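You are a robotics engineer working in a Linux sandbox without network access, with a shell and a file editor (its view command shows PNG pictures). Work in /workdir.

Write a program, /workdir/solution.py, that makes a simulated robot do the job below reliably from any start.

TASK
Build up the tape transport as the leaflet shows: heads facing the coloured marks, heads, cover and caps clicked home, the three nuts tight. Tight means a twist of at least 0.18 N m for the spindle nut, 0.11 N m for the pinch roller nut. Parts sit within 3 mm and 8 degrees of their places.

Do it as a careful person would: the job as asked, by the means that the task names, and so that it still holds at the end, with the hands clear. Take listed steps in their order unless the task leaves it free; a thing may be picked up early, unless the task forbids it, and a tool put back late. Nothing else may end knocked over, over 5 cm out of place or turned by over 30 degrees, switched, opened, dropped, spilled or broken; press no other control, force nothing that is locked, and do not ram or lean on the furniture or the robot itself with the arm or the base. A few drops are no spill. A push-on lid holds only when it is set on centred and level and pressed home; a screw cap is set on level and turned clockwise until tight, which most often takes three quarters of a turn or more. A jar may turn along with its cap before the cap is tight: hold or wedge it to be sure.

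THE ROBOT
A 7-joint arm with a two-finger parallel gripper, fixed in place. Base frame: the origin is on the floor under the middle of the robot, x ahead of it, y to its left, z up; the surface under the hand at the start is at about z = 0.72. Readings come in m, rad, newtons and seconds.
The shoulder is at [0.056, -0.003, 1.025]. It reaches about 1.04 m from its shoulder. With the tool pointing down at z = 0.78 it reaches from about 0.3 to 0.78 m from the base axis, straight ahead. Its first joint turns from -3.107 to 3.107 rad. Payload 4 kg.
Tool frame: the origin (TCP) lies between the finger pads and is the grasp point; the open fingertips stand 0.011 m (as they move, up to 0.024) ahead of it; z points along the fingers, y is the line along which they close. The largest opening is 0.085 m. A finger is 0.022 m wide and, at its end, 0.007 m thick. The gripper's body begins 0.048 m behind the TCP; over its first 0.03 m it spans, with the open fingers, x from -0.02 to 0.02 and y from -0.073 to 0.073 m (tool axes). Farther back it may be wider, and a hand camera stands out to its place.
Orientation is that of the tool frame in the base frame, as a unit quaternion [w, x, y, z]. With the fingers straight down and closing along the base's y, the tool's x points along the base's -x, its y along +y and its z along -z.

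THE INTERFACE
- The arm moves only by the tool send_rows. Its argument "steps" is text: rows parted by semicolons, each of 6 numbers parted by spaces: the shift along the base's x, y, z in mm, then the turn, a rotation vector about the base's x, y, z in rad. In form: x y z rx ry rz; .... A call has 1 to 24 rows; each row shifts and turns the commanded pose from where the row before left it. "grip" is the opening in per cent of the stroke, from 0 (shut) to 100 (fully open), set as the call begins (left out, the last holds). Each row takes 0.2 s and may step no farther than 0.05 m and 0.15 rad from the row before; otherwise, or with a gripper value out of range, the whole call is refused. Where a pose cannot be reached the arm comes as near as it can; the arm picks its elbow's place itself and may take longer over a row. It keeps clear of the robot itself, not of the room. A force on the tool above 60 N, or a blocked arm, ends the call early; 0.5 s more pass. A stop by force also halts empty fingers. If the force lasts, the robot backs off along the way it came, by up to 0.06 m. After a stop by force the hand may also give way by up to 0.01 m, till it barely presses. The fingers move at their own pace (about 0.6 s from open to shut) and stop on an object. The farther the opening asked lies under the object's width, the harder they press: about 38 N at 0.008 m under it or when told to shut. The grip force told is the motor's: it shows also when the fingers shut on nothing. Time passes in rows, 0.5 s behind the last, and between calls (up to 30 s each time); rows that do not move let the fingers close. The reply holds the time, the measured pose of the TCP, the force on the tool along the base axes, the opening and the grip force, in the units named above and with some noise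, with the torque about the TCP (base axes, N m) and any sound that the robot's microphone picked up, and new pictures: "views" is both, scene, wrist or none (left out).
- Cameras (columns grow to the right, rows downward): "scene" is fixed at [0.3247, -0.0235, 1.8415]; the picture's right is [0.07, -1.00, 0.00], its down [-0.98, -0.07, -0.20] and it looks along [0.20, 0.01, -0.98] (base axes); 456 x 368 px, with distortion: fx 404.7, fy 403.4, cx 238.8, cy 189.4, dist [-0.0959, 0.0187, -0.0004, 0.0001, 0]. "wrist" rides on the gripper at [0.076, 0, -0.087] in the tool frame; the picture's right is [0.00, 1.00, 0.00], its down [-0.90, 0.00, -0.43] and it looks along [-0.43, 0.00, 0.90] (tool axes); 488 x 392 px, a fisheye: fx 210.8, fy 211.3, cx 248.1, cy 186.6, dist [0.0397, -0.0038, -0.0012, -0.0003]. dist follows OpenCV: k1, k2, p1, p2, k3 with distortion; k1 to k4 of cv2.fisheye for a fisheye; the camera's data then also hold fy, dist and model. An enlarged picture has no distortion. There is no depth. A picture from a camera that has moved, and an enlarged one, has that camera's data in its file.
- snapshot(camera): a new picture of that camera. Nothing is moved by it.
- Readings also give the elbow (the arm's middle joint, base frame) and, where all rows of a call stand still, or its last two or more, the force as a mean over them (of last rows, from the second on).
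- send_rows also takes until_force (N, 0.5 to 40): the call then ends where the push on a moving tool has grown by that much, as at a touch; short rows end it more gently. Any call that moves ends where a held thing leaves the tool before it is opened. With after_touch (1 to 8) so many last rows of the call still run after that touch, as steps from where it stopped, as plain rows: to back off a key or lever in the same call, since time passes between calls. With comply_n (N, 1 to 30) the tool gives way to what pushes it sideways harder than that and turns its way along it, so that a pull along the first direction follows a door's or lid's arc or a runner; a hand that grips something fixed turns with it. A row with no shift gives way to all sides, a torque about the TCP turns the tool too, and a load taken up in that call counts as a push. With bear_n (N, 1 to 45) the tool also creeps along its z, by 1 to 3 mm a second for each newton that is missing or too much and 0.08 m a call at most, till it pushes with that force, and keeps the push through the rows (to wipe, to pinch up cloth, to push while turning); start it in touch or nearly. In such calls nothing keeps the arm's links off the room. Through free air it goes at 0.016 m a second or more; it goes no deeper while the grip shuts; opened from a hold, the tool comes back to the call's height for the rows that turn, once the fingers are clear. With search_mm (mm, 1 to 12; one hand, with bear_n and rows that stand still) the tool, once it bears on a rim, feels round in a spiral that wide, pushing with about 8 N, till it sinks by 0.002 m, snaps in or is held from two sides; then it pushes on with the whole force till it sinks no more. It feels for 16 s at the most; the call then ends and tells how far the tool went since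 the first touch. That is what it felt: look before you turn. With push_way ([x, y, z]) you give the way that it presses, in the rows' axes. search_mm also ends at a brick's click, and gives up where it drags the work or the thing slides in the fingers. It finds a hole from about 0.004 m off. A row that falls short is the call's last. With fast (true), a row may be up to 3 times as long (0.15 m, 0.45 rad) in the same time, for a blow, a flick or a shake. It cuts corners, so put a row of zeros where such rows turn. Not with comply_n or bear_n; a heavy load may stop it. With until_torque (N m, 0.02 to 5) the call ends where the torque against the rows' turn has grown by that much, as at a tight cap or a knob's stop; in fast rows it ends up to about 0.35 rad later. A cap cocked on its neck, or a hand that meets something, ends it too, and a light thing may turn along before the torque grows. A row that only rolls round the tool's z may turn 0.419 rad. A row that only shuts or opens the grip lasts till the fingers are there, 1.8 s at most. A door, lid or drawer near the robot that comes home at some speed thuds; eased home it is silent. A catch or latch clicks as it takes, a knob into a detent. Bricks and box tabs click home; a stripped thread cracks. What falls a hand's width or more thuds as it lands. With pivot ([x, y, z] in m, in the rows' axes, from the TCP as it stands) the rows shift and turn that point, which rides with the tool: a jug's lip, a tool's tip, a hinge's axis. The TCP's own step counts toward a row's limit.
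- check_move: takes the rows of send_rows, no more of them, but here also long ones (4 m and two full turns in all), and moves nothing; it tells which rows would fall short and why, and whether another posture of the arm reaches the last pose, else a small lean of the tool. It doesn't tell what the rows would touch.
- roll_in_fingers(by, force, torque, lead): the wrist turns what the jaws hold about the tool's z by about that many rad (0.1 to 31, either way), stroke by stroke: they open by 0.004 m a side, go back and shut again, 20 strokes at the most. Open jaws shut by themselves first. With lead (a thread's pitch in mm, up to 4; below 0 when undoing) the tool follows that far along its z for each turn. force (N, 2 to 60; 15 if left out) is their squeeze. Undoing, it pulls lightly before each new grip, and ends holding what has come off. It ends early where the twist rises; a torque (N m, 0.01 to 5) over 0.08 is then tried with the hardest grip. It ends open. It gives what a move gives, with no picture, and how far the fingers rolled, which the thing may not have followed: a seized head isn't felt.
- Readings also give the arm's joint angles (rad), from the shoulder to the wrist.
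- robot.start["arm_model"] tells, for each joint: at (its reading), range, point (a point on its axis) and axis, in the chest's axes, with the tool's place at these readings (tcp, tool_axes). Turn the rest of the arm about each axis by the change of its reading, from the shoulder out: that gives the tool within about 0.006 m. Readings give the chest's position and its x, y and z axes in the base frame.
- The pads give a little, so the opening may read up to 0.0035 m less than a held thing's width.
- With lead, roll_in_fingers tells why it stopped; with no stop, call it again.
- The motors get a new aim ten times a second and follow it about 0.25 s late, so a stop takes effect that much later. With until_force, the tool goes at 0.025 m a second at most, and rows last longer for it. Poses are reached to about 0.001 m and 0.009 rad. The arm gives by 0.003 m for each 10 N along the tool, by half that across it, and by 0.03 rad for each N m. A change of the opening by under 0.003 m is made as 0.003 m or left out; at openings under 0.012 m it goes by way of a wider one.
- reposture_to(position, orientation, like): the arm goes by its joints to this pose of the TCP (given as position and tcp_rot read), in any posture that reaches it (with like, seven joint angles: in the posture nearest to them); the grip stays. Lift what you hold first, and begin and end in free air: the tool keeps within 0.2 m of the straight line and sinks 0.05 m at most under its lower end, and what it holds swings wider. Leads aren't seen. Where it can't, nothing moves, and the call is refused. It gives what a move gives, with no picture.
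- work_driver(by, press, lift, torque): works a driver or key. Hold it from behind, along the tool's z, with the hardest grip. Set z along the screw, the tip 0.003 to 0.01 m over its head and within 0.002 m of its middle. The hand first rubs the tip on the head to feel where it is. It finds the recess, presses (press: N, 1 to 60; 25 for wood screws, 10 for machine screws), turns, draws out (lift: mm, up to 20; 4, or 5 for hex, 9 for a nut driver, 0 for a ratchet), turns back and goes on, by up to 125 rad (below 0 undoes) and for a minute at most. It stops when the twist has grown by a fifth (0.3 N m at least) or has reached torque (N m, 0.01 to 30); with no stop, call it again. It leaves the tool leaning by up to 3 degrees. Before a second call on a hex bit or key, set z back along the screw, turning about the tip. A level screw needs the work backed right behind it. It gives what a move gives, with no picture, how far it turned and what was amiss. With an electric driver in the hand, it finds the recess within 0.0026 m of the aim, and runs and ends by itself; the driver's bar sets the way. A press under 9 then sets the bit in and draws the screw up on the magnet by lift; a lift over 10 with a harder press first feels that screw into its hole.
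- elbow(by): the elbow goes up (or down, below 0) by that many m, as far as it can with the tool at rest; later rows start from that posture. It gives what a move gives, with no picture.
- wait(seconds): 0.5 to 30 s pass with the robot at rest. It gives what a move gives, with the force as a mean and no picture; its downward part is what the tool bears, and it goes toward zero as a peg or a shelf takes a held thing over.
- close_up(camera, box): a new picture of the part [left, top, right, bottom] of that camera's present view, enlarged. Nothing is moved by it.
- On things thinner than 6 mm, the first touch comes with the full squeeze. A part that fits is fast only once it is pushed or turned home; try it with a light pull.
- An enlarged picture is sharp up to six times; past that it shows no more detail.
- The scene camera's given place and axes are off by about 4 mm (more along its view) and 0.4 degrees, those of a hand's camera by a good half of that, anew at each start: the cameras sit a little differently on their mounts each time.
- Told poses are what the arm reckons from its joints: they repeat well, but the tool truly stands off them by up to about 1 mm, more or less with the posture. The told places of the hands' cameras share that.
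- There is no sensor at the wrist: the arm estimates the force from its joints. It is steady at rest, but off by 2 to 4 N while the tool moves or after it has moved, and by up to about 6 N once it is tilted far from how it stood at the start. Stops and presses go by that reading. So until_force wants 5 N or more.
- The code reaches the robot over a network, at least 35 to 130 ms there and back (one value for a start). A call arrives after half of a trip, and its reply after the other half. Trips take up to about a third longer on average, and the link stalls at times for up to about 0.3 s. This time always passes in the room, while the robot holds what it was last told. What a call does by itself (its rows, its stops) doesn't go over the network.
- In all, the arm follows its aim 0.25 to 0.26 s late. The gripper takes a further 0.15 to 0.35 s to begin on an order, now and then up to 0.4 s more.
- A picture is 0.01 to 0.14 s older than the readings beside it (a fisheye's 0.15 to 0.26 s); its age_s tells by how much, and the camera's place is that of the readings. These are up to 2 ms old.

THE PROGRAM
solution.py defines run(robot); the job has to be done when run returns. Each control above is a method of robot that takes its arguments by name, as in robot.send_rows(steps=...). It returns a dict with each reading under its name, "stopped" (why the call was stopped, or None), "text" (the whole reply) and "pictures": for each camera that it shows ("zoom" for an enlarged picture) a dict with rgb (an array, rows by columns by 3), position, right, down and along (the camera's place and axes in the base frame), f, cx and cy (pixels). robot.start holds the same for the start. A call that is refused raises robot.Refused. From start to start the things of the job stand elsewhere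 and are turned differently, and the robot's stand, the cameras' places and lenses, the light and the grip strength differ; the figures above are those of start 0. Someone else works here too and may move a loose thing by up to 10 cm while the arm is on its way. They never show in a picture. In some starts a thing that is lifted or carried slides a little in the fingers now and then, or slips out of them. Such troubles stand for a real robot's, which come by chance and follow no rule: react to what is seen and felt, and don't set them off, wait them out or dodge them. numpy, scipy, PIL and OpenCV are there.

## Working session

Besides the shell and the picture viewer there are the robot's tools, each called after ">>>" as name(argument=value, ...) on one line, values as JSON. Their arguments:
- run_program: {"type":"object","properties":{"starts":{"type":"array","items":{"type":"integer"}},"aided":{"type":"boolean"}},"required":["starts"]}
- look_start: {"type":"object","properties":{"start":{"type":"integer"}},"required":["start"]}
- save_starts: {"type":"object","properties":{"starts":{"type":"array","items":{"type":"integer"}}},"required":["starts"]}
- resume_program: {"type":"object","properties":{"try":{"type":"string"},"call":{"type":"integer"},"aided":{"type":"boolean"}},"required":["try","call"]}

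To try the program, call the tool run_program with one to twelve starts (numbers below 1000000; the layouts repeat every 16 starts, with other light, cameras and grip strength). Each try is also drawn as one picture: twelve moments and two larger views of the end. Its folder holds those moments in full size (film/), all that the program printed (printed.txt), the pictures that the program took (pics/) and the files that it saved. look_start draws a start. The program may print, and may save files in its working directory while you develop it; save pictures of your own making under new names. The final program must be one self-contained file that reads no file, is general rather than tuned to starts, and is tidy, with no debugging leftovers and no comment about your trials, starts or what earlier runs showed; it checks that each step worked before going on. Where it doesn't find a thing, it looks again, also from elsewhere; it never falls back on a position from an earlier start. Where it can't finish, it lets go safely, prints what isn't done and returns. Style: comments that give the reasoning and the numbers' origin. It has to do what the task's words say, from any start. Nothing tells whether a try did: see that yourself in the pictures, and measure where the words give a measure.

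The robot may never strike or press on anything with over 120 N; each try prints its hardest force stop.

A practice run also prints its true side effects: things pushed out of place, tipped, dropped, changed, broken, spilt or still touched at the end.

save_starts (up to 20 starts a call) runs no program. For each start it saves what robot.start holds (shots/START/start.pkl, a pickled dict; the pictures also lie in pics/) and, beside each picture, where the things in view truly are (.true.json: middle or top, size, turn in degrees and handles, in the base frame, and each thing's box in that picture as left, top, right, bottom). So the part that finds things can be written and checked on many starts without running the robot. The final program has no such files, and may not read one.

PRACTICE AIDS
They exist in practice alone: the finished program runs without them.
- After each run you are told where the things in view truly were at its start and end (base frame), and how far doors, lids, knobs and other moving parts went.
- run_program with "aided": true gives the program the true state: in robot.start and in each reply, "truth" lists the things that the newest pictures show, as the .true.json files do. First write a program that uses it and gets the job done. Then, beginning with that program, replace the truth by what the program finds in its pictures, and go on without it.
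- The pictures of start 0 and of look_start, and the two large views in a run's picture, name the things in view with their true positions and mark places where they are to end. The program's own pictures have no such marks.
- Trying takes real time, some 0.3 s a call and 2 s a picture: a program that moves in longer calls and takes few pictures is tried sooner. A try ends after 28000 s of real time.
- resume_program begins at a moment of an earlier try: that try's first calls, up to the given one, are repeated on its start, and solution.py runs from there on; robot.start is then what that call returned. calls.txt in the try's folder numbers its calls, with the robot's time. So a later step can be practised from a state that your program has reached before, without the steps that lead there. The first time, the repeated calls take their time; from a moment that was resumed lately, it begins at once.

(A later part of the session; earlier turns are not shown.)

```bash
cd /workdir/dev; cat m_bench.py; cat m_work.py
```

```text
from m_fit import *


# ---------------------------------------------------------------- the bench: what stands where, moving and looking

def facing(yaw, lean=(0, 0, 0)):
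    """The tool pointing down, turned by yaw and then leant by a rotation vector."""
    return turn(lean) @ turn(UP * yaw) @ DOWN


class Bench:
    def __init__(self, robot):
        self.robot, self.arm = robot, Arm(robot)
        self.lens = robot.start["pictures"]["wrist"]
        self.told_camera = self.arm.pose.inverse() * camera_pose(self.lens)
        self.mount = Pose()
        self.deck = None
        self.parts = []
        self.cords = np.zeros((0, 3))
        self.white = None

    # -- room to move

    def fixtures(self):
        if self.deck is None:
            return []
        return [(DESK, self.deck), (BOARD, self.deck), (DECK, self.deck), (LEAFLET, self.deck * LEAFLET_ON_DECK)]

    def obstacles(self, but=None):
        return self.fixtures() + [(part.kind.shape, part.pose) for part in self.parts if part is not but]

    def clearance(self, balls, pose, obstacles):
        """The least gap between the balls, placed at this pose, and the obstacles."""
        centres, gap = pose(balls[:, :3]), 1.0
        for shape, place in obstacles:
            gap = min(gap, shape.gap((centres - place.p) @ place.R, balls[:, 3]))
        return gap

    def travel(self, goal, grip=None, load=None, but=None, rest=1):
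        """Goes to a pose in free air, rising over what is in the way by no more than it takes."""
        arm = self.arm
        balls = hand_balls(arm.opening if grip is None else max(grip, arm.opening))
        balls = balls if load is None else np.vstack([balls, load])
        obstacles = self.obstacles(but)
        poses = [arm.pose] + arm.between(goal)
        ends = [self.clearance(balls, pose, obstacles) for pose in (poses[0], poses[-1])]
        lifts = []
        for pose in poses:
            # Loose things stand up to 30 mm high and may have been moved, so the middle of a way is kept above that.
            away = [np.linalg.norm(pose.p - end.p) + 0.1 * np.linalg.norm(turn_vector(pose.R @ end.R.T))
                    for end in (poses[0], poses[-1])]
            wanted = min(0.014, *(gap - MM + 0.3 * d for gap, d in zip(ends, away)))
            lift = 0.0
            if self.deck is not None:
                lowest = np.min(pose(balls[:, :3])[:, 2] - balls[:, 3])
                lift = np.clip(self.deck.p[2] - 0.004 - lowest, 0, min(away))
            while lift < 0.2 and self.clearance(balls, pose.shifted(UP * lift), obstacles) < wanted:
                lift += 0.006
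            lifts.append(lift)
        padded = np.r_[0, lifts, 0]
        lifts = np.max([padded[:-2], padded[1:-1], padded[2:]], 0)
        way = [pose.shifted(UP * lift) for pose, lift in zip(poses, lifts)]
        stopped = arm.follow(way[0 if lifts[0] > 0 else 1:] + ([goal] if lifts[-1] > 0 else []), 0.045, rest, grip=grip)
        if stopped or np.linalg.norm(arm.pose.p - goal.p) > 0.012:
            raise Setback(f"the hand didn't arrive ({stopped})")
        if arm.swivel() > 0.4:
            arm.call("elbow", by=0.3)

    # -- looking

    def look(self, point, radius):
        """An enlarged picture from the hand's camera of what lies within the radius of a point."""
        lens = self.lens
        c = (self.arm.pose * self.told_camera).inverse()(point)
        corners = (c[:2] + radius * np.array([[-1, -1], [1, -1], [1, 1], [-1, 1]])) / max(c[2], 0.03)
        r = np.linalg.norm(corners, axis=1, keepdims=True)
        theta = np.arctan(r)
        bent = theta * (1 + sum(k * theta ** (2 * i + 2) for i, k in enumerate(lens["dist"][:4])))
        uv = corners / r * bent * [lens["f"], lens["fy"]] + [lens["cx"], lens["cy"]]
        uv = np.clip(uv, 0, lens["rgb"].shape[1::-1])
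        box = [int(v) for v in np.r_[np.floor(uv.min(0)), np.ceil(uv.max(0))]]
        try:
            picture = self.robot.close_up(camera="wrist", box=box)["pictures"]["zoom"]
        except self.robot.Refused as refusal:
            raise Setback(f"the robot refused a picture ({refusal})") from None
        told = camera_pose(picture)
        view = View(picture, told * self.mount)
        view.tool = told * self.told_camera.inverse()
        view.screens = [(finger_shape(self.arm.opening), view.tool)]
        return view

    def vantage(self, point, eye, within=0.45):
        """A hand pose that has the camera at the eye and the point in free view within this angle of its axis, or None."""
        arm, outward = self.arm, unit(np.cross(eye, UP))
        turns = np.array([facing(yaw, outward * lean) for lean in np.radians([0, 15, 30, 45, -15])
                          for yaw in np.radians(np.arange(0, 360, 15))])
        places = eye - turns @ self.told_camera.p
        sight = unit(point - eye) @ turns
        # The fingers come into view 25 degrees from the tool's axis, on the side away from the camera.
        fine = arm.reaches(turns, places, 0.005) & (sight @ self.told_camera.z > np.cos(within)) & (sight[:, 0] > -0.35)
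        cost = np.abs(arm.roll(turns, places) - arm.reply["joint angles"][6])
        cost += 2 * np.linalg.norm(turns[:, :, 2] - arm.pose.z, axis=1)
        balls, obstacles = hand_balls(STROKE), self.obstacles()
        for i in sorted(np.flatnonzero(fine), key=lambda i: cost[i])[:12]:
            if self.clearance(balls, Pose(turns[i], places[i]), obstacles) > 0.02:
                return Pose(turns[i], places[i])
        return None

    def look_from(self, point, offset, radius, grip=None):
        """Looks at a point from this offset, or from as near to it as the arm gets."""
        inward = -unit(point * [1, 1, 0])
        for pull in sorted(np.arange(-0.14, 0.3, 0.02), key=abs):
            pose = self.vantage(point, point + offset + pull * inward, 0.6)
            if pose is not None:
                self.travel(pose, grip, rest=2)
                view = self.look(point, radius)
                view.screens += self.fixtures()[2:] + [(part.kind.shape, part.pose) for part in self.parts if part.fitted]
                return view
        raise Setback("no place to look from")

    def find_deck(self):
        """Finds the deck from high up, then measures it and the camera's mount from five hand poses."""
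        self.arm.reposture(Pose(facing(np.pi / 2), (0.5, 0, 1.03)))
        level = 0.772   # the desk is told to be at about 0.72; the plate lies 52 mm above it
        for y in (0.05, 0.3, -0.2):
            view = self.look_from(np.array([0.55, y, level]), np.array([-0.03, 0, 0.36]), 0.33, STROKE)
            deck = spot_deck(view, level)
            if support(DECK, deck, view).mean() > 0.4:
                break
        else:
            raise Setback("the deck isn't in sight")
        self.deck, views = deck, []
        middle = deck(np.array([-25, 0, 0]) * MM)
        bearing = np.arctan2(middle[1], middle[0])
        # Half turns of the hand show the mount's error across the tool, opposite leans its error along it.
        for yaw, lean in np.radians([(90, -20), (90, 25), (180, 5), (270, 25), (270, -20)]):
            R = facing(bearing + yaw) @ turn([0, lean, 0])
            sight = R @ unit(self.told_camera.z + [0.2, 0, 0])
            self.travel(Pose(R, middle - 0.22 * sight - R @ self.told_camera.p), STROKE, rest=3)
            views.append(self.look(middle, 0.115))
        deck, self.mount = fit_mount(views, deck, np.array([9, 9, 8, 7, 6, 5, 4, 3, 2, 1.5, 1, 0.7, 0.5, 0.5]) * MM)
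        if min(support(DECK, deck, view).mean() for view in views) < 0.5:
            raise Setback("the deck doesn't match its pictures")
        self.deck = Pose(swing(deck.z, UP) @ deck.R, deck.p)
        plate = deck(np.array([(x, y, 0) for x in (-20, -10, 0, 10) for y in (-20, 0, 20)]) * MM)
        self.white = np.median(np.vstack([sample(view.rgb, view.project(plate)) for view in views]), 0)

    def overview(self, stations):
        """Views from above of the desk around these places (deck frame, mm)."""
        return [self.look_from(self.deck(np.array([x, y, BOARD_LEVEL]) * MM), np.array([-0.02, 0, 0.33]), 0.19, 0.012)
                for x, y in stations]

    def close_views(self, point, radius):
        """Three views of a thing, from directions some 30 degrees apart."""
        out = unit(point * [1, 1, 0])
        side = np.cross(UP, out)
        height = 0.17 + radius
        offsets = [height * (UP + 0.3 * side - 0.1 * out), height * (UP - 0.5 * out), height * (UP - 0.3 * side - 0.1 * out)]
        if (self.arm.pose.p - point) @ side < 0:
            offsets.reverse()
        return [self.look_from(point, offset, radius + 0.025, 0.06) for offset in offsets]


# Places (deck frame, mm) to look down on, in a winding order; views 380 mm wide from there overlap by half.
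STATIONS = [(x, y) for k, y in enumerate(range(-400, 401, 200)) for x in (-200, -20, 160)[::(-1) ** k]]
from m_plan import *


# ---------------------------------------------------------------- taking, carrying and fitting

# The leaflet's steps. Levels are those of the part's underside over the plate (mm): where it ends up, and where it would
# stand on the rim if it missed. The hand may lean by so many degrees, so long as the push doesn't turn the part in the
# fingers. A nut has its thread's pitch (mm) and the twist that the task calls tight (N m).
Step = collections.namedtuple("Step", "name place seat rim most_lean clicks pitch tight", defaults=(False, 0, 0))
ROLLER_TOP = COLLAR_TOP + 16

JOB = ([Step(name, at, BLOCK_TOP, BLOCK_TOP + 6.9, 42, True) for name, at in SLOTS.items()]
       + [Step("head cover", COVER_PLACE, BLOCK_TOP, PIN_TOP, 20, True),
          Step("pinch roller", PINCH_POST, COLLAR_TOP, PINCH_TOP, 20)]
       + [Step("guide roller", at, COLLAR_TOP, GUIDE_TOP, 20) for at in GUIDE_POSTS]
       + [Step("pinch roller nut", PINCH_POST, ROLLER_TOP, PINCH_TOP, 10, pitch=1.0, tight=0.11)]
       + [Step("roller cap", at, ROLLER_TOP, GUIDE_TOP, 10, True) for at in GUIDE_POSTS]
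       + [Step("reel table", at, COLLAR_TOP, SPINDLE_TOP, 20) for at in SPINDLES]
       + [Step("spindle nut", at, ROLLER_TOP, SPINDLE_TOP, 10, pitch=1.25, tight=0.18) for at in SPINDLES])

FREE_TURNS = 6          # a nut set on its post rests on the thread's start, this many turns above its seat
TOUCH = 8               # N; the arm's force reading wanders by up to 4 N as it moves
STAND_OFF = 0.03        # m; keeps the fingertips over the highest part


class Worker:
    def __init__(self, robot):
        self.robot, self.bench = robot, Bench(robot)
        self.arm, self.finder = self.bench.arm, Finder(self.bench)
        self.part = None      # the part last gripped, while its whereabouts depend on the hand
        self.held = None      # its pose in the tool frame
        self.shunned = []     # grasps that have failed in this step
        self.missed = []      # places where a last look before gripping didn't find the part

    def goal(self, step):
        return self.bench.deck * Pose(p=np.array([*step.place, step.seat]) * MM)

    def sighted(self, part, pose):
        """Looks from where the hand is for the part at this pose: the share of its outline that shows, and how far off it is."""
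        kind, middle = part.kind, pose(part.kind.middle)
        view = self.bench.look(middle, kind.radius + 0.012)
        view.screens += self.bench.obstacles(but=part)[2:]
        seen = refine(kind.shape, pose, [view], FINE, (0.001, 0.02))
        # One view tells little along its line of sight.
        off, sight = seen(kind.middle) - middle, unit(middle - view.camera.p)
        return evidence(kind, seen, [view])[1], off - sight * (off @ sight)

    # -- taking

    def take(self, part, way):
        bench, arm = self.bench, self.arm
        grasp = way.met * way.hold
        bench.travel(grasp.shifted(-STAND_OFF * grasp.z), way.width + way.spread, rest=2)
        share, off = self.sighted(part, part.pose)
        if share < 0.3:
            if all(np.linalg.norm(part.middle - place) > 3 * MM for place in self.missed):
                self.missed.append(part.middle)
                raise Setback(f"the {part.name} isn't where it was")
            off = np.zeros(3)      # found at the same place once more, so it just shows badly from here
        grasp = grasp.shifted(off)
        self.shunned.append(grasp)
        arm.settle(grasp.shifted(-STAND_OFF * grasp.z))
        if arm.follow([grasp], 0.005, until_force=TOUCH + 1) and (grasp.p - arm.pose.p) @ grasp.z > 2 * MM:
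            raise Setback(f"the fingers met something on their way to the {part.name}")
        arm.settle(grasp, tries=1)
        arm.rest(1, grip=0)
        # The pads give, so the opening reads up to 3.5 mm under the width.
        if not -4 * MM < arm.opening - way.width < 2 * MM:
            arm.rest(1, grip=max(arm.opening + LET_GO, way.width + way.spread))
            raise Setback(f"what the fingers shut on hasn't the width of the {part.name}")
        self.shunned.pop()
        self.part, self.held = part, arm.pose.inverse() * way.met.shifted(off)
        self.held.p[1] = way.hold.inverse().p[1]
        if arm.follow([arm.pose.shifted(UP * STAND_OFF)], 0.008):
            raise Setback(f"the {part.name} didn't come up")

    def drag(self, part):
        """Draws a hemmed-in part into the open, under the shut fingertips."""
        arm = self.arm
        on_top, pull = dragging(self.bench, part)
        self.bench.travel(on_top.shifted(UP * 0.015), 0, rest=2)
        arm.follow([on_top.shifted(-UP * 0.005)], 0.004, until_force=TOUCH - 2)
        self.bear(6, 4)
        arm.rows([np.r_[pull, 0, 0, 0] / 10] * 10, bear_n=6, push_way=[0, 0, -1])
        arm.follow([arm.pose.shifted(UP * STAND_OFF)], 0.01)
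        # It may have come along all the way or not at all.
        part.pose = part.pose.shifted(pull / 2)

    def load(self):
        points = self.held(self.part.kind.shape.points[::4])
        return np.c_[points, np.full(len(points), 2 * MM)]

    def measure_hold(self):
        """Fits the held part in the tool frame. It can slide and pivot in the pads' plane, so fits start from all over that."""
        kind, before = self.part.kind, self.held
        view = self.bench.look(self.arm.pose(before(kind.middle)), kind.radius + 0.015)
        view.camera, view.screens = view.tool.inverse() * view.camera, [(view.screens[0][0], Pose())]
        fits = []
        for x, z, tilt in lattice((-4, -2, 0, 2, 4), (0, 4), (-0.2, 0, 0.2)):
            R = turn(Y * tilt) @ before.R
            pose = Pose(R, before(kind.middle) + np.array([x, 0, z]) * MM - R @ kind.middle)
            pose = refine(kind.shape, pose, [view], FINE, (0.002, 0.0005, 0.0007, 0.03, 0.07, 0.03))
            length, share = evidence(kind, pose, [view])
            moved = np.linalg.norm(pose(kind.middle) - before(kind.middle)) + 0.015 * angle(pose.z, before.z)
            fits.append((length * np.exp(-moved / 0.04), share, pose))
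        _, share, pose = max(fits, key=lambda fit: fit[0])
        # Bevels make a part look farther off than it is, by 0.8 mm and a head by 2.5 mm. Its distance is poorly seen in
        # any case, so it counts in full only where the part has plainly slid.
        moved, sight = pose(kind.middle) - before(kind.middle), unit(before(kind.middle) - view.camera.p)
        farther = moved @ sight
        if np.linalg.norm(moved - farther * sight) < 2 * MM:
            bias, weight = (2.5, 0.3) if kind is HEAD else (0.8, 0.3 if kind is COVER else 0.7)
            pose = pose.shifted(sight * (weight * (farther - bias * MM) - farther))
        self.held = pose
        if kind is HEAD and back_to_front(self.part.name, pose, view, self.bench.white):
            raise Setback(f"the {self.part.name} is held back to front")
        return share

    def hover(self, target):
        """Brings the held part over its target, clear of all on the deck, and gives the target as the arm reckons here.

        That reckoning is off by up to a millimetre, which varies with the posture, so the deck is measured anew.
        """
        bench, part = self.bench, self.part
        lowest = target(part.kind.shape.points)[:, 2].min() - bench.deck.p[2]
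        bench.travel(target.shifted(UP * (0.04 - lowest)) * self.held.inverse(), load=self.load(), but=part, rest=3)
        share = self.measure_hold()
        view = bench.look(target.p, 0.075)
        view.screens += [(other.kind.shape, view.tool * self.held if other is part else other.pose) for other in bench.parts]
        here = refine(DECK, bench.deck, [view], FINE, (0.001, 0.001, 0.0004, 0.001, 0.001, 0.002))
        return here * bench.deck.inverse() * target, share

    def let_go(self):
        arm = self.arm
        arm.rest(1, grip=arm.opening + LET_GO + MM)
        self.held = None
        arm.follow([arm.pose.shifted(-STAND_OFF * arm.pose.z)], 0.01, rest=2)

    def park(self, target):
        """Puts the held part down on the plate, to be measured and taken anew."""
        arm, part = self.arm, self.part
        self.hover(target)
        down = (target * self.held.inverse()).shifted(-UP * 0.004)
        arm.follow([down.shifted(UP * 0.02)], 0.01)
        arm.follow([down], 0.004, until_force=TOUCH - 2)
        self.check_hold()
        self.let_go()
        part.pose, self.part = target, None

    def check_hold(self):
        if self.arm.opening < 0.01:
            raise Setback(f"the {self.part.name} slipped out of the fingers")

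    # -- fitting

    def bear(self, force, rows=8, **options):
        self.arm.rest(rows, bear_n=force, push_way=[0, 0, -1], **options)

    def clicked(self):
        return "snap" in self.arm.heard or "click" in self.arm.heard

    def insert(self, step, target):
        """Lowers the held part onto its post or into its slot, and tells whether it went in."""
        arm = self.arm
        target, share = self.hover(target)
        seated = target * self.held.inverse()
        if share < 0.35 or not self.usable(seated, step):
            raise Setback(f"the {step.name} has shifted too far in the fingers")

        def height():
            return (arm.pose.p - seated.p)[2] / MM - FREE_TURNS * step.pitch

        arm.settle(Pose(seated.R, np.r_[seated.p[:2], arm.pose.p[2]]))
        arm.heard = ""
        arm.follow([seated.shifted(-UP * 0.003)], 0.004, until_force=TOUCH)
        self.check_hold()
        touched, depth = height(), step.rim - step.seat
        if not step.clicks:
            if touched > 1.5:
                self.bear(10, 2, search_mm=4)
            self.check_hold()
            if step.pitch and height() < -FREE_TURNS * step.pitch / 2:
                self.held = self.part.kind.flipped(self.held)
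                raise Setback(f"the {step.name} slides past its thread, so it is upside down")
            return height() < 2.5
        # A head that has found its slot sinks 2 mm at 15 N, and feeling round would cock it. A cap that has missed its
        # post would tip over in the fingers at that force, so it is felt in at once.
        if self.part.kind is not CAP or touched < depth / 2:
            self.bear(15)
        if not self.clicked() and height() > max(depth / 2, touched - 1.2):
            self.bear(15 if self.part.kind is CAP else 20, 2, search_mm=4)
        if not self.clicked() and height() < max(depth / 2, touched - 1.2):
            self.bear(23)      # beyond this the part slides in the fingers
        left = height()
        self.bear(6, 5)
        self.check_hold()
        if self.clicked():
            return left < depth - 1
        return left < depth / 2 and self.measure_hold() > 0.3 and angle((arm.pose * self.held).z, UP) < 0.15

    def usable(self, seated, step):
        """Whether the hand can be at this pose, now that the hold has been measured."""
        gap = self.bench.clearance(hand_balls(self.arm.opening + LET_GO), seated.shifted(UP * FREE_TURNS * step.pitch * MM),
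                                   self.bench.obstacles(but=self.part))
        return gap > 0 and np.linalg.norm(turn_vector(seated.R @ self.arm.pose.R.T)) < 0.3

    def upright(self, tips, opening, roll):
        """The tool pointing straight down with its fingertips at a place and its last joint at this angle."""
        return Pose(facing(np.arctan2(tips[1], tips[0]) + np.pi + roll), tips + UP * tip_ahead(opening))

    def press(self, part):
        """Presses a part home with the shut fingertips, which can push harder than a grip holds; a long part at its ends too."""
        arm, top = self.arm, part.kind.shape.points[:, 2].max()
        for y in (0, 0.04, -0.04) if part.kind is COVER else (0,):
            on_top = self.upright(part.pose([0, y, top]), 0, 0)
            self.bench.travel(on_top.shifted(UP * 0.015), 0)
            arm.follow([on_top.shifted(-UP * 0.003)], 0.004, until_force=TOUCH)
            self.bear(36, 10)
            home = (arm.pose.p - on_top.p)[2] < 1.2 * MM
            self.bear(6, 5)
            arm.follow([on_top.shifted(UP * 0.02)], 0.01)
            if self.clicked():
                return True
        return home

    def tighten(self, step, part):
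        """Runs a nut down and tightens it to 1.6 times what is asked, as the twist is only estimated from the joints."""
        arm, bench = self.arm, self.bench
        width, seat = 2 * part.kind.shape.barrels[0][2], self.goal(step).p[2]
        left = max(0.0, part.pose.p[2] - seat)
        # The fingertips grip the upper 9 mm of the nut. A stroke takes the last joint back by 2.6 rad.
        seated = self.upright(np.r_[part.pose.p[:2], seat + 0.004], width, 1.3)
        bench.travel(seated.shifted(UP * (left + 0.02)), width + SPREAD, rest=2)
        seated = seated.shifted(self.sighted(part, part.pose)[1] * [1, 1, 0])
        if arm.follow([seated.shifted(UP * left)], 0.004, until_force=TOUCH + 1):
            return False
        stops = 0
        for _ in range(8):
            arm.settle(Pose(swing(arm.pose.z, -UP) @ arm.pose.R, seated.p + UP * left), tries=2)
            reply = arm.call("roll_in_fingers", by=16, lead=step.pitch, torque=1.6 * step.tight)
            left = max(0.0, left - reply["fingers rolled"] / (2 * np.pi) * step.pitch * MM)
            # Tight is when the twist is reached again with hardly any more turning.
            stops = stops + 1 if "torque asked for" in (reply["stopped"] or "") else 0
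            if stops > 1 and reply["fingers rolled"] < 0.3:
                break
        part.pose = Pose(part.pose.R, np.r_[part.pose.p[:2], seat])
        arm.follow([arm.pose.shifted(UP * STAND_OFF)], 0.01, rest=2)
        return stops > 1

    def sits(self, part):
        share, off = self.sighted(part, part.pose)
        return share > 0.3 and np.linalg.norm(off) < 2.2 * MM

    def fit(self, step, target):
        arm, part = self.arm, self.part
        for _ in range(3):
            if self.insert(step, target):
                break
            arm.follow([arm.pose.shifted(UP * 0.02)], 0.005)
        else:
            raise Setback(f"the {step.name} doesn't go in")
        self.let_go()
        part.pose, self.part = target.shifted(UP * FREE_TURNS * step.pitch * MM), None
        if not self.sits(part):
            raise Setback(f"the {step.name} doesn't sit in its place")

    def secure(self, step, part):
        if step.clicks and not self.clicked() and not self.press(part):
            raise Setback(f"the {step.name} doesn't click home")
        if step.pitch and not (self.tighten(step, part) and self.sits(part)):
            raise Setback(f"the {step.name} doesn't come tight on its seat")
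        part.fitted = True

    def in_place(self, step, part):
        """Whether a part that has been measured from close by is on its post or in its slot, the right way round."""
        goal, kind = self.goal(step), part.kind
        off = part.middle - goal(kind.middle)
        turned = min(np.linalg.norm(turn_vector(pose.R @ goal.R.T)) for pose in alike(kind, part.pose, kind.reversible))
        return np.linalg.norm(off[:2]) < 2 * MM and off[2] < (3 + FREE_TURNS * step.pitch) * MM and turned < 0.13

    # -- the job

    def recover(self):
        """Frees the hand after a setback. A part that is still held is put down on the plate as it is."""
        arm, bench, part = self.arm, self.bench, self.part
        if part and arm.opening > 0.01:
            now = arm.pose * self.held
            for x, y in PARKING:
                place = bench.deck(np.array([x, y, 0]) * MM)
                if all(np.linalg.norm((other.middle - place)[:2]) > 0.035 for other in bench.parts if other is not part):
                    break
            target = now.shifted(place - np.r_[now(part.kind.middle)[:2], now(part.kind.shape.points)[:, 2].min()])
            arm.follow([arm.pose.shifted(UP * STAND_OFF)], 0.005)
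            try:
                return self.park(target)
            except Setback:
                if arm.opening > 0.01:
                    raise
        if part:
            bench.parts.remove(part)
            self.finder.lost = arm.pose(UP * tip_ahead(0)), part.middle
        self.part = self.held = None
        arm.follow([arm.pose.shifted(-STAND_OFF * arm.pose.z)], 0.01)

    def do(self, step):
        """Carries out one step; each round takes the part one move further, or recovers from what went wrong."""
        self.shunned, self.arm.heard, troubled, second_looks = [], "", False, 0
        for _ in range(14):
            try:
                if troubled:
                    self.recover()
                troubled = True
                part = self.finder.locate(step.name)
                if part is None:
                    raise GivenUp(f"the {step.name} is nowhere in sight")
                if second_looks < 2 and self.in_place(step, part):
                    second_looks += 1
                    return self.secure(step, part)
                way = plan(self.bench, part, self.goal(step), np.radians(step.most_lean), self.shunned)
                if way is None:
                    self.drag(part)
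                else:
                    self.take(part, way)
                    if way.final:
                        self.fit(step, way.target)
                        return self.secure(step, part)
                    self.park(way.target)
                troubled = False
            except Setback as setback:
                print(f"{setback}; trying again")
        raise GivenUp(f"the {step.name} couldn't be fitted")

    def prepare(self):
        for _ in range(3):
            try:
                self.bench.find_deck()
                return self.finder.survey()
            except Setback as setback:
                print(f"{setback}; trying again")
        raise GivenUp("the deck couldn't be measured")

    def missing(self):
        """The fitted parts that a last look doesn't find in their places. The heads are hidden by the cover."""
        amiss = []
        for part in self.bench.parts:
            if part.fitted and part.kind is not HEAD:
                self.bench.look_from(part.middle, np.array([-0.05, 0, 0.2]), 0.05)
                if not self.sits(part):
                    amiss.append(part.name)
        return amiss

    def withdraw(self):
        """Puts down whatever is held and lifts the hand clear."""
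        try:
            if self.part:
                self.recover()
        except Setback:
            # It can't be carried to the plate, so it is lowered onto what is under it.
            self.arm.follow([self.arm.pose.shifted(-UP * 0.15)], 0.005, until_force=TOUCH)
            self.let_go()
        self.arm.follow([self.arm.pose.shifted(UP * 0.1)], rest=2)


def run(robot):
    worker, left = Worker(robot), list(JOB)
    try:
        worker.prepare()
        while left:
            worker.do(left[0])
            left.pop(0)
        amiss = worker.missing()
        print(f"Not seen in place at the end: {', '.join(amiss)}" if amiss else "The tape transport is built up.")
    except (GivenUp, Setback) as reason:
        print(f"Stopped, as {reason}. Not done: {', '.join(step.name for step in left) or 'the last look'}.")
    worker.withdraw()
```

```bash
cd /workdir/dev; cat logs.py drv.py stress.py build.py head.txt st.sh; nproc; free -m
```

```text
"""loader for stress-run logs"""
import sys,glob,re,json,time,pickle
from drv import *
from PIL import Image
class R: n=0
class Log:
    def __init__(s,run):
        s.run=run; s.dir=d='/workdir/runs/'+run; s.lines=L=open(d+'/log.txt').read().split('\n')
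        N=sorted(glob.glob(d+'/pics/*_zoom.png'),key=lambda x:int(x.split('/')[-1].split('_')[0]))
        s.ups=[]; s.inspects=[]; s.drops=[]; s.over=[]; ckn=None; grip=None; k=-1; n=0; s.grip={}
        for l in L:
            if l[:1].isdigit():
                n=int(l.split()[0]); g=re.search(r" w([\d.]+) g",l)
                if g: grip=float(g.group(1))
                if ' close_up ' in l:
                    s.ups.append(n); s.grip[n]=grip
                    if grip is not None and grip<.0155 and grip>.009:
                        if s.over and s.over[-1]['ups'][-1]==s.ups[-2]: s.over[-1]['ups'].append(n)
                        else: s.over.append(dict(ups=[n],ck=ckn,k=k))
            elif l.startswith('# CHECK'): ckn=int(l.split()[2]); k+=1
            elif l.startswith('# DROP'): s.drops.append((n,k))
            elif l.startswith('# inspect'):
                name=l[10:].split(' [')[0]; a=re.findall(r'\[[^\]]*\]',l); at=np.array(eval(a[0]))*MM; res=eval(l.split('-> ')[1].split(' true-est')[0].replace(' None','') if 'true-est' in l else l.split('-> ')[1].rsplit(' ',1)[0])
                t=dict(off=np.array(eval(a[1]))*MM,yaw=float(l.split('yaw ')[1].split()[0]),tilt=float(l.split('tilt ')[1].split()[0].replace('None','0')),z=eval(a[2])) if 'true-est' in l else None
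                s.inspects.append(dict(n=n,name=name,at=at,res=res,truth=t,ups=s.ups[-3:],ck=ckn,k=k))
        s.files=dict(zip(s.ups,N))
    def worker(s,ck): return restore(R(),f'{s.run}/ck_{ck}.pkl')[0]
    def view(s,b,n):
        f=s.files[n]; p=json.load(open(f[:-4]+'.json')); p['rgb']=np.array(Image.open(f).convert('RGB'))
        told=camera_pose(p); v=View(p,told*b.mount); v.tool=told*b.told_camera.inverse(); v.screens=[(finger_shape(s.grip[n]),v.tool)]+b.fixtures()[2:]; return v
def runs(pat): return [Log(d.split('runs/')[1]) for d in sorted(glob.glob('/workdir/runs/'+pat))]
"""dev helpers: checkpoints, truth comparison, pictures"""
import pickle,sys,traceback
from m_work import *
import m_kinds
from tap import Tap,SKIP
from measure import draw
KINDS={k:v for k,v in vars(m_kinds).items() if isinstance(v,Kind)}
class P(pickle.Pickler):
    def persistent_id(s,o):
        if isinstance(o,Tap): return 'robot'
        if isinstance(o,Kind): return [k for k,v in KINDS.items() if v is o][0]
def ck(w,*more):
    r=w.robot; P(open(f'ck_{r.n}.pkl','wb')).dump((r.n,w,more)); r.say('CHECKPOINT',r.n)
def restore(robot,fn):
    class U(pickle.Unpickler):
        def persistent_load(s,k): return robot if k=='robot' else KINDS[k]
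    robot.n,w,more=U(open('/workdir/runs/'+fn,'rb')).load(); return w,more
def dk(w,p): return (w.bench.deck.inverse()(p)*1000).round(1).tolist()
def truth(w,name,near):
    T=[t for t in w.robot.truth or [] if t['name']==name]
    if not T: return None
    t=min(T,key=lambda t:np.linalg.norm(np.array(t['centre'])-near))
    return f"true-est {((np.array(t['centre'])-near)*1000).round(1).tolist()} yaw {t.get('yaw')} tilt {t.get('tilt')} z {t.get('foot_top_z')}"+''.join(f' {k}={v}' for k,v in t.items() if k not in('name','centre','size','yaw','tilt','foot_top_z','box'))
def pic(w,tag,view,shape=None,pose=None):
    cv2.imwrite(f'{w.robot.n:04d}_{tag}.png',draw(view,shape,pose))

def said(arm): return ' | '.join(l for l in arm.reply['text'].split('\n') if l.split(':')[0] not in SKIP)[:150]
import m_work,m_find,time
def wrap(cls,name,after,before=None):
    f=getattr(cls,name)
    def g(s,*a,**k):
        x=before(s,*a) if before else None
        o=f(s,*a,**k); after(s,o,x,*a); return o
    setattr(cls,name,g)
def r1(v,k=1000): return np.round(np.array(v)*k,1).tolist()
W=[None]
def instrument():
    def a_loc(f,p,_,*a): w=W[0]; p and w.robot.say('=====',p.name,dk(w,p.middle),'up',p.pose.R[2].round(2),round(p.score,2),truth(w,p.name,p.middle))
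    wrap(Finder,'locate',a_loc)
    def b_take(w,part,way): g=way.met*way.hold; w.robot.say(f'plan w{way.width*1000:.0f} sp{way.spread*1000:.0f} final={way.final} cost {way.cost:.1f} lean {np.degrees(angle(g.z,-UP)):.0f}/{np.degrees(angle(way.hold.z,-UP)):.0f}',r1(way.hold.p))
    wrap(Worker,'take',lambda *a:0,b_take)
    def b_look(b,*a): return 0
    def a_look(b,v,*a): b.lastview=copy.copy(v); b.lastview.screens=list(v.screens)
    wrap(Bench,'look',a_look)
    def a_sight(w,o,_,part,pose): w.robot.say('sighted',part.name,round(o[0],2),r1(o[1]),truth(w,part.name,pose(part.kind.middle))); pic(w,'sight',w.bench.lastview,part.kind.shape,pose)
    wrap(Worker,'sighted',a_sight)
    def a_hold(w,o,h0):
        K=w.part.kind; v=w.bench.lastview
        w.robot.say('held',round(o,2),'tool',r1(w.held(K.middle)-h0(K.middle)),turn_vector(w.held.R@h0.R.T).round(2),'world',r1(v.tool.R@(w.held(K.middle)-h0(K.middle))),truth(w,w.part.name,v.tool(w.held(K.middle))))
        pic(w,'held',v,K.shape,v.tool*w.held); v.tensors={}; pickle.dump((w.part.name,v,h0,w.held,[t for t in w.robot.truth or [] if t['name']==w.part.name]),open(f'held_{w.robot.n}.pkl','wb'))
    wrap(Worker,'measure_hold',a_hold,lambda w:w.held)
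    def a_hov(w,o,_,t): w.seated=o[0]*w.held.inverse(); w.robot.say('local',r1(o[0].p-t.p))
    wrap(Worker,'hover',a_hov)
    def st(w): return r1(w.arm.pose.p-getattr(w,"seated",Pose()).p)
    wrap(Worker,'bear',lambda w,o,x,f,*a:w.robot.say('bear',f,x,'->',st(w),w.arm.force.round(0),said(w.arm)[:110]),lambda w,*a:st(w))
    wrap(Worker,'insert',lambda w,o,*a:w.robot.say('insert',o,st(w)))
    wrap(Worker,'drag',lambda w,o,x,p:w.robot.say('DRAGGED',p.name))
    wrap(Worker,'press',lambda w,o,*a:w.robot.say('PRESS',o))
    wrap(Worker,'recover',lambda w,o,x:w.robot.say('RECOVERED',w.finder.lost and dk(w,w.finder.lost[0])),lambda w:w.robot.say('SETBACK',sys.exc_info()[1],'|',said(w.arm)))
def job(robot,steps=None,fn=None,nuts=True):
    r=Tap(robot); instrument()
    if not nuts: Worker.tighten=lambda *a:True; f=Worker.sits; Worker.sits=lambda w,p,raised=None:f(w,p,raised or 0) if raised is not None else True
    if fn: w,(k0,)=restore(r,fn); W[0]=w; w.arm.note(robot.start)
    else:
        w=W[0]=Worker(r); k0=0; w.bench.find_deck(); w.finder.survey()
        r.say('survey',[(p.name,round(float(p.score),2)) for p in w.bench.parts],len(w.finder.doubtful))
    for k,step in enumerate(JOB):
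        if k<k0 or (steps and k not in steps): continue
        w.bench.lastview=None; ck(w,k); w.do(step)
    r.say('DONE',round(time.time()-r.t0)); return w

def full(robot):
    """the real top level, with logging"""
    r=Tap(robot); instrument()
    def a_init(w,*a): W[0]=w
    wrap(Worker,'__init__',a_init)
    wrap(Worker,'prepare',lambda w,*a:r.say('survey',[(p.name,round(float(p.score),2)) for p in w.bench.parts],len(w.finder.doubtful)))
    def b_do(w,step): w.bench.lastview=None; ck(w,[i for i,s in enumerate(JOB) if s is step][0])
    wrap(Worker,'do',lambda *a:0,b_do)
    import builtins
    def pr(*a): r.say('PRINT',*a); builtins.print(*a)
    m_work.print=pr
    m_work.run(r); r.say('DONE',round(time.time()-r.t0),'cpu',round(time.process_time()))
"""dev: drops each part once at a random moment of its way, then lets the real recovery run"""
import drv,m_work,os,builtins
from drv import *
def run(robot,chance=.8,steps=None):
    seed=int(os.getcwd().split('start')[-1]); rng=np.random.default_rng(seed); S={'drop':False}
    travel,do,inspect,note=Bench.travel,Worker.do,Finder.inspect,Arm.note
    def drop(b,rest):
        arm=b.arm; w=W[0]; w.robot.say('DROP',w.part.name,dk(w,arm.pose(w.held(w.part.kind.middle)))); S['drop']=False
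        o=arm.opening; arm.follow(rest[:3],0.045,1,grip=o+.008); arm.rest(2,grip=0); raise Setback('dropped')
    def travel2(b,goal,grip=None,load=None,but=None,rest=1):
        if load is None or not S['drop'] or rng.random()<.3: return travel(b,goal,grip,load,but,rest)
        arm=b.arm; follow=arm.follow
        def f(poses,*a,**k):
            del arm.follow; i=int(len(poses)*rng.random()**1.3)
            if i: follow(poses[:i],0.045)
            drop(b,poses[i:])
        arm.follow=f; travel(b,goal,grip,load,but,rest)
    def do2(w,step):
        k=[i for i,s in enumerate(JOB) if s is step][0]
        if steps and k not in steps: return
        S['drop']=rng.random()<chance; n=w.robot.n
        try: do(w,step); w.robot.say('STEP ok',k,step.name,w.robot.n-n)
        except GivenUp as e:
            w.robot.say('STEP FAILED',k,e,w.robot.n-n,[(dk(w,np.array(t['centre'])),t.get('yaw'),t.get('tilt')) for t in S.get(step.name,[])]); builtins.print('FAILED',k,e)
            try: w.recover()
            except Setback: w.let_go(); w.part=None
            w.finder.lost=None
    def inspect2(f,point,name):
        p=inspect(f,point,name); w=W[0]
        w.robot.say('inspect',name,dk(w,point),'->',p and (p.name,round(float(p.score),2)),truth(w,name,point)); return p
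    def note2(a,reply):
        for name in {t['name'] for t in reply.get('truth') or []}: S[name]=[t for t in reply['truth'] if t['name']==name]
        return note(a,reply)
    Bench.travel,Worker.do,Finder.inspect,Arm.note=travel2,do2,inspect2,note2
    Worker.tighten=lambda *a:True
    m_work.print=lambda *a:0
    r=Tap(robot); instrument()
    wrap(Worker,'__init__',lambda w,*a:W.__setitem__(0,w))
    wrap(Worker,'prepare',lambda w,*a:r.say('survey',[(p.name,round(float(p.score),2)) for p in w.bench.parts],len(w.finder.doubtful)))
    def b_do(w,step): w.bench.lastview=None; ck(w,[i for i,s in enumerate(JOB) if s is step][0])
    wrap(Worker,'do',lambda *a:0,b_do)
    m_work.print=lambda *a:r.say('PRINT',*a)
    m_work.run(r); r.say('DONE',round(time.time()-r.t0),'cpu',round(time.process_time()))
"""joins the modules into /workdir/solution.py"""
import re,sys
head=open('/workdir/dev/head.txt').read()
body=[]
for m in 'geom view model arm fit bench kinds find plan work'.split():
    s=open(f'/workdir/dev/m_{m}.py').read()
    s=re.sub(r'^(from \S+ import .*|import \S+)\n','',s,flags=re.M).strip('\n')
    body.append(s)
open(sys.argv[1] if len(sys.argv)>1 else '/workdir/solution.py','w').write(head+'\n'+'\n\n\n'.join(body)+'\n')
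"""Builds up the tape transport in the leaflet's order.

Everything is measured with the hand's camera, by fitting known outlines to enlarged pictures: first the deck and the
camera's own mount, then each part just before it is taken, and again in the fingers over its place. A part that can't
be taken as it has to be fitted is put down on the deck's plate and taken anew. Fitting goes by feel and by the clicks.
"""
import collections
import functools
import itertools

import cv2
import numpy as np
from scipy import sparse
from scipy.spatial import cKDTree
from scipy.spatial.transform import Rotation
# usage: st.sh RUN STEP [lines]  condensed log of one step of a stress run
awk -v k=$2 '/^# CHECKPOINT/{c++} /^[0-9]/{n=$1} c==k+1&&/^# /&&!/^# (local|CHECK|=====|SETBACK)/{ $1=""; print n $0}' /workdir/runs/$1/log.txt | cut -c1-${W:-150} | head -${3:-40}
2
               total        used        free      shared  buff/cache   available
Mem:            3984         359        3513          13         365        3625
Swap:              0           0           0
```

```bash
cd /workdir/dev; cat m_model.py m_arm.py; head -12 m_geom.py
```

```text
from m_view import *


# ---------------------------------------------------------------- the kit
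# All sizes are in mm and were measured by fitting these outlines to close pictures.
# Deck frame: origin in the middle of its plate, x from the coloured marks to the reels, z up.

BLOCK_TOP = 8.0
SLOTS = {"erase head": (-56, 52), "record head": (-56, 22), "play head": (-56, -8)}
COVER_PLACE = (-56, 22)
GUIDE_POSTS = [(-50, 124), (-36, -126)]
PINCH_POST = (-74, -70)
SPINDLES = [(52, 82), (52, -82)]
COLLAR_TOP = 4.0
GUIDE_TOP, PINCH_TOP, SPINDLE_TOP, PIN_TOP = 27.5, 29.0, 31.0, 22.0
BOARD_LEVEL, DESK_LEVEL = -40.0, -52.0
HOLDER = (98, 132, -346, -200)


def deck_shape():
    s = Shape(2.5)
    s.block(-105, 105, -150, 150, BOARD_LEVEL, 0)
    s.rect(22.8, 37.2, -18.15, 18.15, 0)
    for side in (-1, 1):
        s.block(-107, 107, *sorted((side * 150, side * 160)), BOARD_LEVEL, 1)
        s.line((-105, side * 150.1, 0.9), (105, side * 150.1, 0.9))
        s.barrel(3, BLOCK_TOP, PIN_TOP - 1, -56, 22 + side * 50.5, rings=())
        s.ring(1.9, PIN_TOP, -56, 22 + side * 50.5)
    s.block(-76, -36, -36, 80, 0, BLOCK_TOP)
    s.rect(-76, -36, -36, 80, BLOCK_TOP)
    for x, y in SLOTS.values():
        s.rect(x - 3.25, x + 3.25, y - 6.25, y + 6.25, BLOCK_TOP)
        s.rect(-88.13, -79.87, y - 12.2, y + 12.2, 0)
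    for x, y in SPINDLES:
        s.ring(40.1, 0, x, y)
    posts = [(at, 8, 3, GUIDE_TOP) for at in GUIDE_POSTS] + [(at, 12, 4, SPINDLE_TOP) for at in SPINDLES]
    for at, collar, radius, top in posts + [(PINCH_POST, 9, 3, PINCH_TOP), ((-51, -70), 6, 3, 19.5)]:
        s.barrel(collar - 0.07, 0, 2.8, *at, rings=(0,))
        s.barrel(radius, 2.8, top - 1, *at, rings=())
        s.ring(radius - 1.05, top, *at)
    return s


def board_shape():
    """The work board with its slotted head rest, in the deck's frame."""
    s = Shape(6)
    s.block(-120, 200, -380, 380, DESK_LEVEL, BOARD_LEVEL)
    s.rect(-120, 200, -380, 380, BOARD_LEVEL)
    s.block(*HOLDER, BOARD_LEVEL, BOARD_LEVEL + 10)
    s.rect(*HOLDER, BOARD_LEVEL + 10)
    return s


def ground(x, y):
    """The level of the plate, the board or the desk at these places (deck frame, m)."""
    def within(x0, x1, y0, y1):
        return (x > x0 * MM) & (x < x1 * MM) & (y > y0 * MM) & (y < y1 * MM)

    areas = [within(-76, -36, -36, 80), within(-106, 106, -160, 160), within(*HOLDER), within(-120, 200, -380, 380)]
    return MM * np.select(areas, [BLOCK_TOP, 0, BOARD_LEVEL + 10, BOARD_LEVEL], DESK_LEVEL)


def slab(*sides):
    s = Shape(8)
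    s.box(*sides)
    return s


DECK, BOARD = deck_shape(), board_shape()
DESK = slab(-900, 900, -1500, 1500, DESK_LEVEL - 50, DESK_LEVEL)
LEAFLET = slab(0, 60, -205, 205, 0, 320)
LEAFLET_ON_DECK = Pose(turn([0, np.radians(35), 0]), np.array([220, 0, DESK_LEVEL]) * MM)


# ---------------------------------------------------------------- the hand
# Its sizes are the told ones; the finger links and the housings behind them are read off pictures, rounded outward.

STROKE = 0.085
TIPS, TIP_CORNERS = slice(42), [28, 29, 40, 41]      # which of hand_balls make up the fingertips, and their outer corners


def tip_ahead(opening):
    """How far the fingertips stand ahead of the TCP: they swing on a link of 57.5 mm, 11 mm ahead when open."""
    return np.sqrt(0.0575 ** 2 - (opening / 2 - 0.0057) ** 2) - 0.033


def hand_balls(opening):
    """The hand as balls in the tool frame (x, y, z, radius), fine at the fingertips and coarse behind."""
    half, tip = opening / 2 / MM, tip_ahead(opening) / MM
    balls = []

    def bar(xs, a, b, radius, n):
        for x in xs:
            for y, z in np.linspace(a, b, n):
                balls.extend([(x, y, z, radius), (x, -y, z, radius)])

    for y in (half + 1, half + 4, half + 7):
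        bar(np.linspace(-10, 10, 7), (y, tip - 1), (y, tip - 1), 1, 1)
    bar((-9, -3, 3, 9), (half + 2, tip - 4), (half + 2, tip - 36), 2, 9)
    bar((-9, -3, 3, 9), (half + 6, tip - 4), (half + 6, tip - 36), 2, 9)
    bar((-3, 3), (half + 8, tip - 22), (half + 25.5, tip - 51), 6, 6)
    bar((-13, 0, 13), (half + 7.5, tip - 44.5), (13.2, -77.5), 7, 7)
    knuckle = 0.8 * (1 - opening / STROKE)
    outer = (30.6 + 31.5 * np.cos(knuckle) + 4.1 * np.sin(knuckle), -83.5 + 31.5 * np.sin(knuckle) - 4.1 * np.cos(knuckle))
    bar((-7, 7), (half + 25.5, tip - 51), outer, 8, 6)
    bar((0,), (20, -88), (45, -85), 20, 2)
    balls += [(0, 0, z, 45) for z in range(-115, -320, -25)]
    # The hand camera on its bracket, and the housing on the wrist above it.
    bar((82,), (10, -102), (10, -102), 22, 1)
    bar((55,), (8, -118), (8, -118), 18, 1)
    bar((66,), (22, -168), (22, -168), 28, 1)
    bar((-44,), (8, -98), (8, -118), 22, 2)
    return np.array(balls) * MM


def finger_shape(opening):
    """What the fingers hide from the hand's camera, in the tool frame."""
    s, half, tip = Shape(), opening / 2 / MM, tip_ahead(opening) / MM
    for side in (-1, 1):
        s.block(-11, 11, *sorted((side * (half + 0.5), side * (half + 8))), tip - 37.5, tip)
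        s.block(-9, 9, *sorted((side * (half + 8), side * (half + 32))), tip - 60, tip - 15)
        s.block(-20, 20, *sorted((side * min(half, 0.6 * half + 5), side * 73)), tip - 55, tip - 39)
        s.block(-20, 20, *sorted((side * 5, side * 73)), -85, tip - 55)
    s.block(-38, 38, -45, 45, -150, -66)
    return s
from m_model import *


# ---------------------------------------------------------------- the arm

DOWN = np.diag([-1.0, 1.0, -1.0])
STILL = np.zeros(6)


class Setback(Exception):
    """A step didn't go as planned; the caller looks again and retries."""


class GivenUp(Exception):
    """Retrying hasn't helped."""


class Arm:
    """Moves the tool and tells which poses it can take."""

    def __init__(self, robot):
        self.robot = robot
        model = robot.start["arm_model"]
        joints = np.array(model["point"])
        self.shoulder = np.array(robot.start["chest position"]) + joints[1] + [0, -joints[1][1], 0]
        self.upper, self.fore, self.hand = np.linalg.norm(np.diff([*joints[1:6:2], model["tcp"]], axis=0), axis=1)
        self.heard = ""
        self.note(robot.start)

    def note(self, reply):
        w, x, y, z = reply["tcp_rot"]
        self.reply = reply
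        self.pose = Pose(Rotation.from_quat([x, y, z, w]).as_matrix(), reply["position"])
        self.aim = self.pose      # the commanded pose, from which rows count, as far as it is known
        self.opening = reply["gripper_width"]
        self.force = np.array(reply.get("mean force", reply["contact_force"]))
        self.heard += reply["text"]
        return reply

    def call(self, control, **arguments):
        try:
            return self.note(getattr(self.robot, control)(**arguments))
        except self.robot.Refused as refusal:
            raise Setback(f"the robot refused a move ({refusal})") from None

    def posture(self, position, direction):
        """With the elbow up and the tool along this direction: the wrist's distance, twist, bend and bending axis."""
        span = position - self.hand * direction - self.shoulder
        distance = np.linalg.norm(span, axis=-1, keepdims=True)
        out = span / distance
        dip = np.arccos(np.clip((self.fore ** 2 + distance ** 2 - self.upper ** 2) / (2 * self.fore * distance), -1, 1))
        forearm = out * np.cos(dip) - unit(UP - out * out[..., 2:]) * np.sin(dip)
        axis, hinge = unit(np.cross(forearm, direction)), np.cross(UP, out)
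        twist = np.arctan2(np.sum(np.cross(axis, hinge) * forearm, -1), np.sum(axis * hinge, -1))
        return distance[..., 0], twist, np.arccos(np.clip(np.sum(forearm * direction, -1), -1, 1)), axis

    def roll(self, R, position):
        """The last joint's angle in that posture."""
        axis = self.posture(position, R[..., 2])[3]
        return np.arctan2(np.sum(np.cross(axis, R[..., 1]) * R[..., 2], -1), -np.sum(axis * R[..., 1], -1))

    def reaches(self, R, position, spare=0.0):
        """Within reach, with the elbow and the wrist clear of their straight positions and stops (2.04 and 3.05 rad)."""
        distance, twist, bend, _ = self.posture(position, R[..., 2])
        return ((distance < self.upper + self.fore - 0.012 - spare) & (distance > 0.27) & (bend > 0.4) & (bend < 1.9)
                & (np.abs(twist) < 1.6) & (np.abs(self.roll(R, position)) < 2.55))

    def joints(self, pose):
        """The seven joint angles of the elbow-up posture."""
        distance, twist, bend, axis = self.posture(pose.p, pose.z)
        out = unit(pose.p - self.hand * pose.z - self.shoulder)
        rise = np.arccos(np.clip((self.upper ** 2 + distance ** 2 - self.fore ** 2) / (2 * self.upper * distance), -1, 1))
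        shoulder = angle(UP, out) - rise
        return [np.arctan2(out[1], out[0]), shoulder, 0.0, angle(UP, turn(-axis * bend) @ pose.z) - shoulder,
                twist, bend, self.roll(pose.R, pose.p)]

    def swivel(self):
        """How far the elbow has swung aside from its highest place."""
        out = unit(self.pose.p - self.hand * self.pose.z - self.shoulder)
        elbow = np.array(self.reply["elbow"]) - self.shoulder
        return angle(UP - out * out[2], elbow - out * (out @ elbow))

    def reposture(self, pose):
        """Goes by the joints to a pose high in free air, in the elbow-up posture that all plans assume."""
        x, y, z, w = Rotation.from_matrix(pose.R).as_quat()
        self.call("reposture_to", position=pose.p.tolist(), orientation=[w, x, y, z], like=[float(a) for a in self.joints(pose)])

    def rows(self, rows, grip=None, **options):
        """Sends rows (m, rad) in as many calls as it takes, up to the first stop."""
        if grip is not None:
            options["grip"] = float(np.clip(100 * grip / STROKE, 0, 100))
        rows = np.array(rows) * [1000, 1000, 1000, 1, 1, 1]
        for first in range(0, len(rows), 24):
            steps = "; ".join(" ".join(f"{x:.5f}" for x in row) for row in rows[first:first + 24])
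            if self.call("send_rows", steps=steps, **options)["stopped"]:
                break
        return self.reply["stopped"]

    def rest(self, rows=2, **options):
        return self.follow([], rest=rows, **options)

    def follow(self, poses, step=0.035, rest=0, **options):
        """Goes through the poses on straight lines."""
        rows, last = [], self.aim
        for pose in poses:
            row = np.r_[pose.p - last.p, turn_vector(pose.R @ last.R.T)]
            n = int(max(np.linalg.norm(row[:3]) / step, np.linalg.norm(row[3:]) / 0.145)) + 1
            rows += [row / n] * n
            last = pose
        stopped = self.rows(rows + [STILL] * rest, **options)
        # Sticking joints leave the tool half a millimetre off, now this way and now that; only what lasts is made up for.
        if not stopped and "bear_n" not in options and np.linalg.norm(last.p - self.pose.p) < 1.5 * MM:
            self.aim = Pose(self.pose.R, last.p + 0.35 * (self.pose.p - last.p))
        return stopped

    def settle(self, pose, within=0.7 * MM, tries=3):
        for _ in range(tries):
            if np.linalg.norm(pose.p - self.pose.p) < within and np.linalg.norm(turn_vector(pose.R @ self.pose.R.T)) < 0.012:
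                break
            if self.follow([pose], rest=2):
                raise Setback("the hand was stopped while settling")

    def between(self, goal):
        """Poses from here to the goal that turn the last joint evenly, so that it never runs into its stop."""
        start = self.pose
        roll = self.roll(start.R, start.p)
        roll += 2 * np.pi * np.round((self.reply["joint angles"][6] - roll) / (2 * np.pi))
        end = self.roll(goal.R, goal.p)
        n = int(max(np.linalg.norm(goal.p - start.p) / 0.03, (abs(end - roll) + angle(start.z, goal.z)) / 0.135)) + 1
        poses = []
        for share in np.arange(1, n) / n:
            position = start.p + share * (goal.p - start.p)
            z = unit(start.z + share * (goal.z - start.z))
            # A wrist that comes near to straight may flip over, so it is kept bent.
            for _ in range(20):
                if self.posture(position, z)[2] < 0.38:
                    z = turn(0.02 * unit(np.cross(UP, position))) @ z
            y = -turn(-z * (roll + share * (end - roll))) @ self.posture(position, z)[3]
            poses.append(Pose(np.c_[np.cross(y, z), y, z], position))
        return poses + [goal]
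import collections
import copy
import functools
import itertools

import numpy as np
import cv2
from scipy.spatial.transform import Rotation

MM = 0.001
UP = np.array([0.0, 0.0, 1.0])
```

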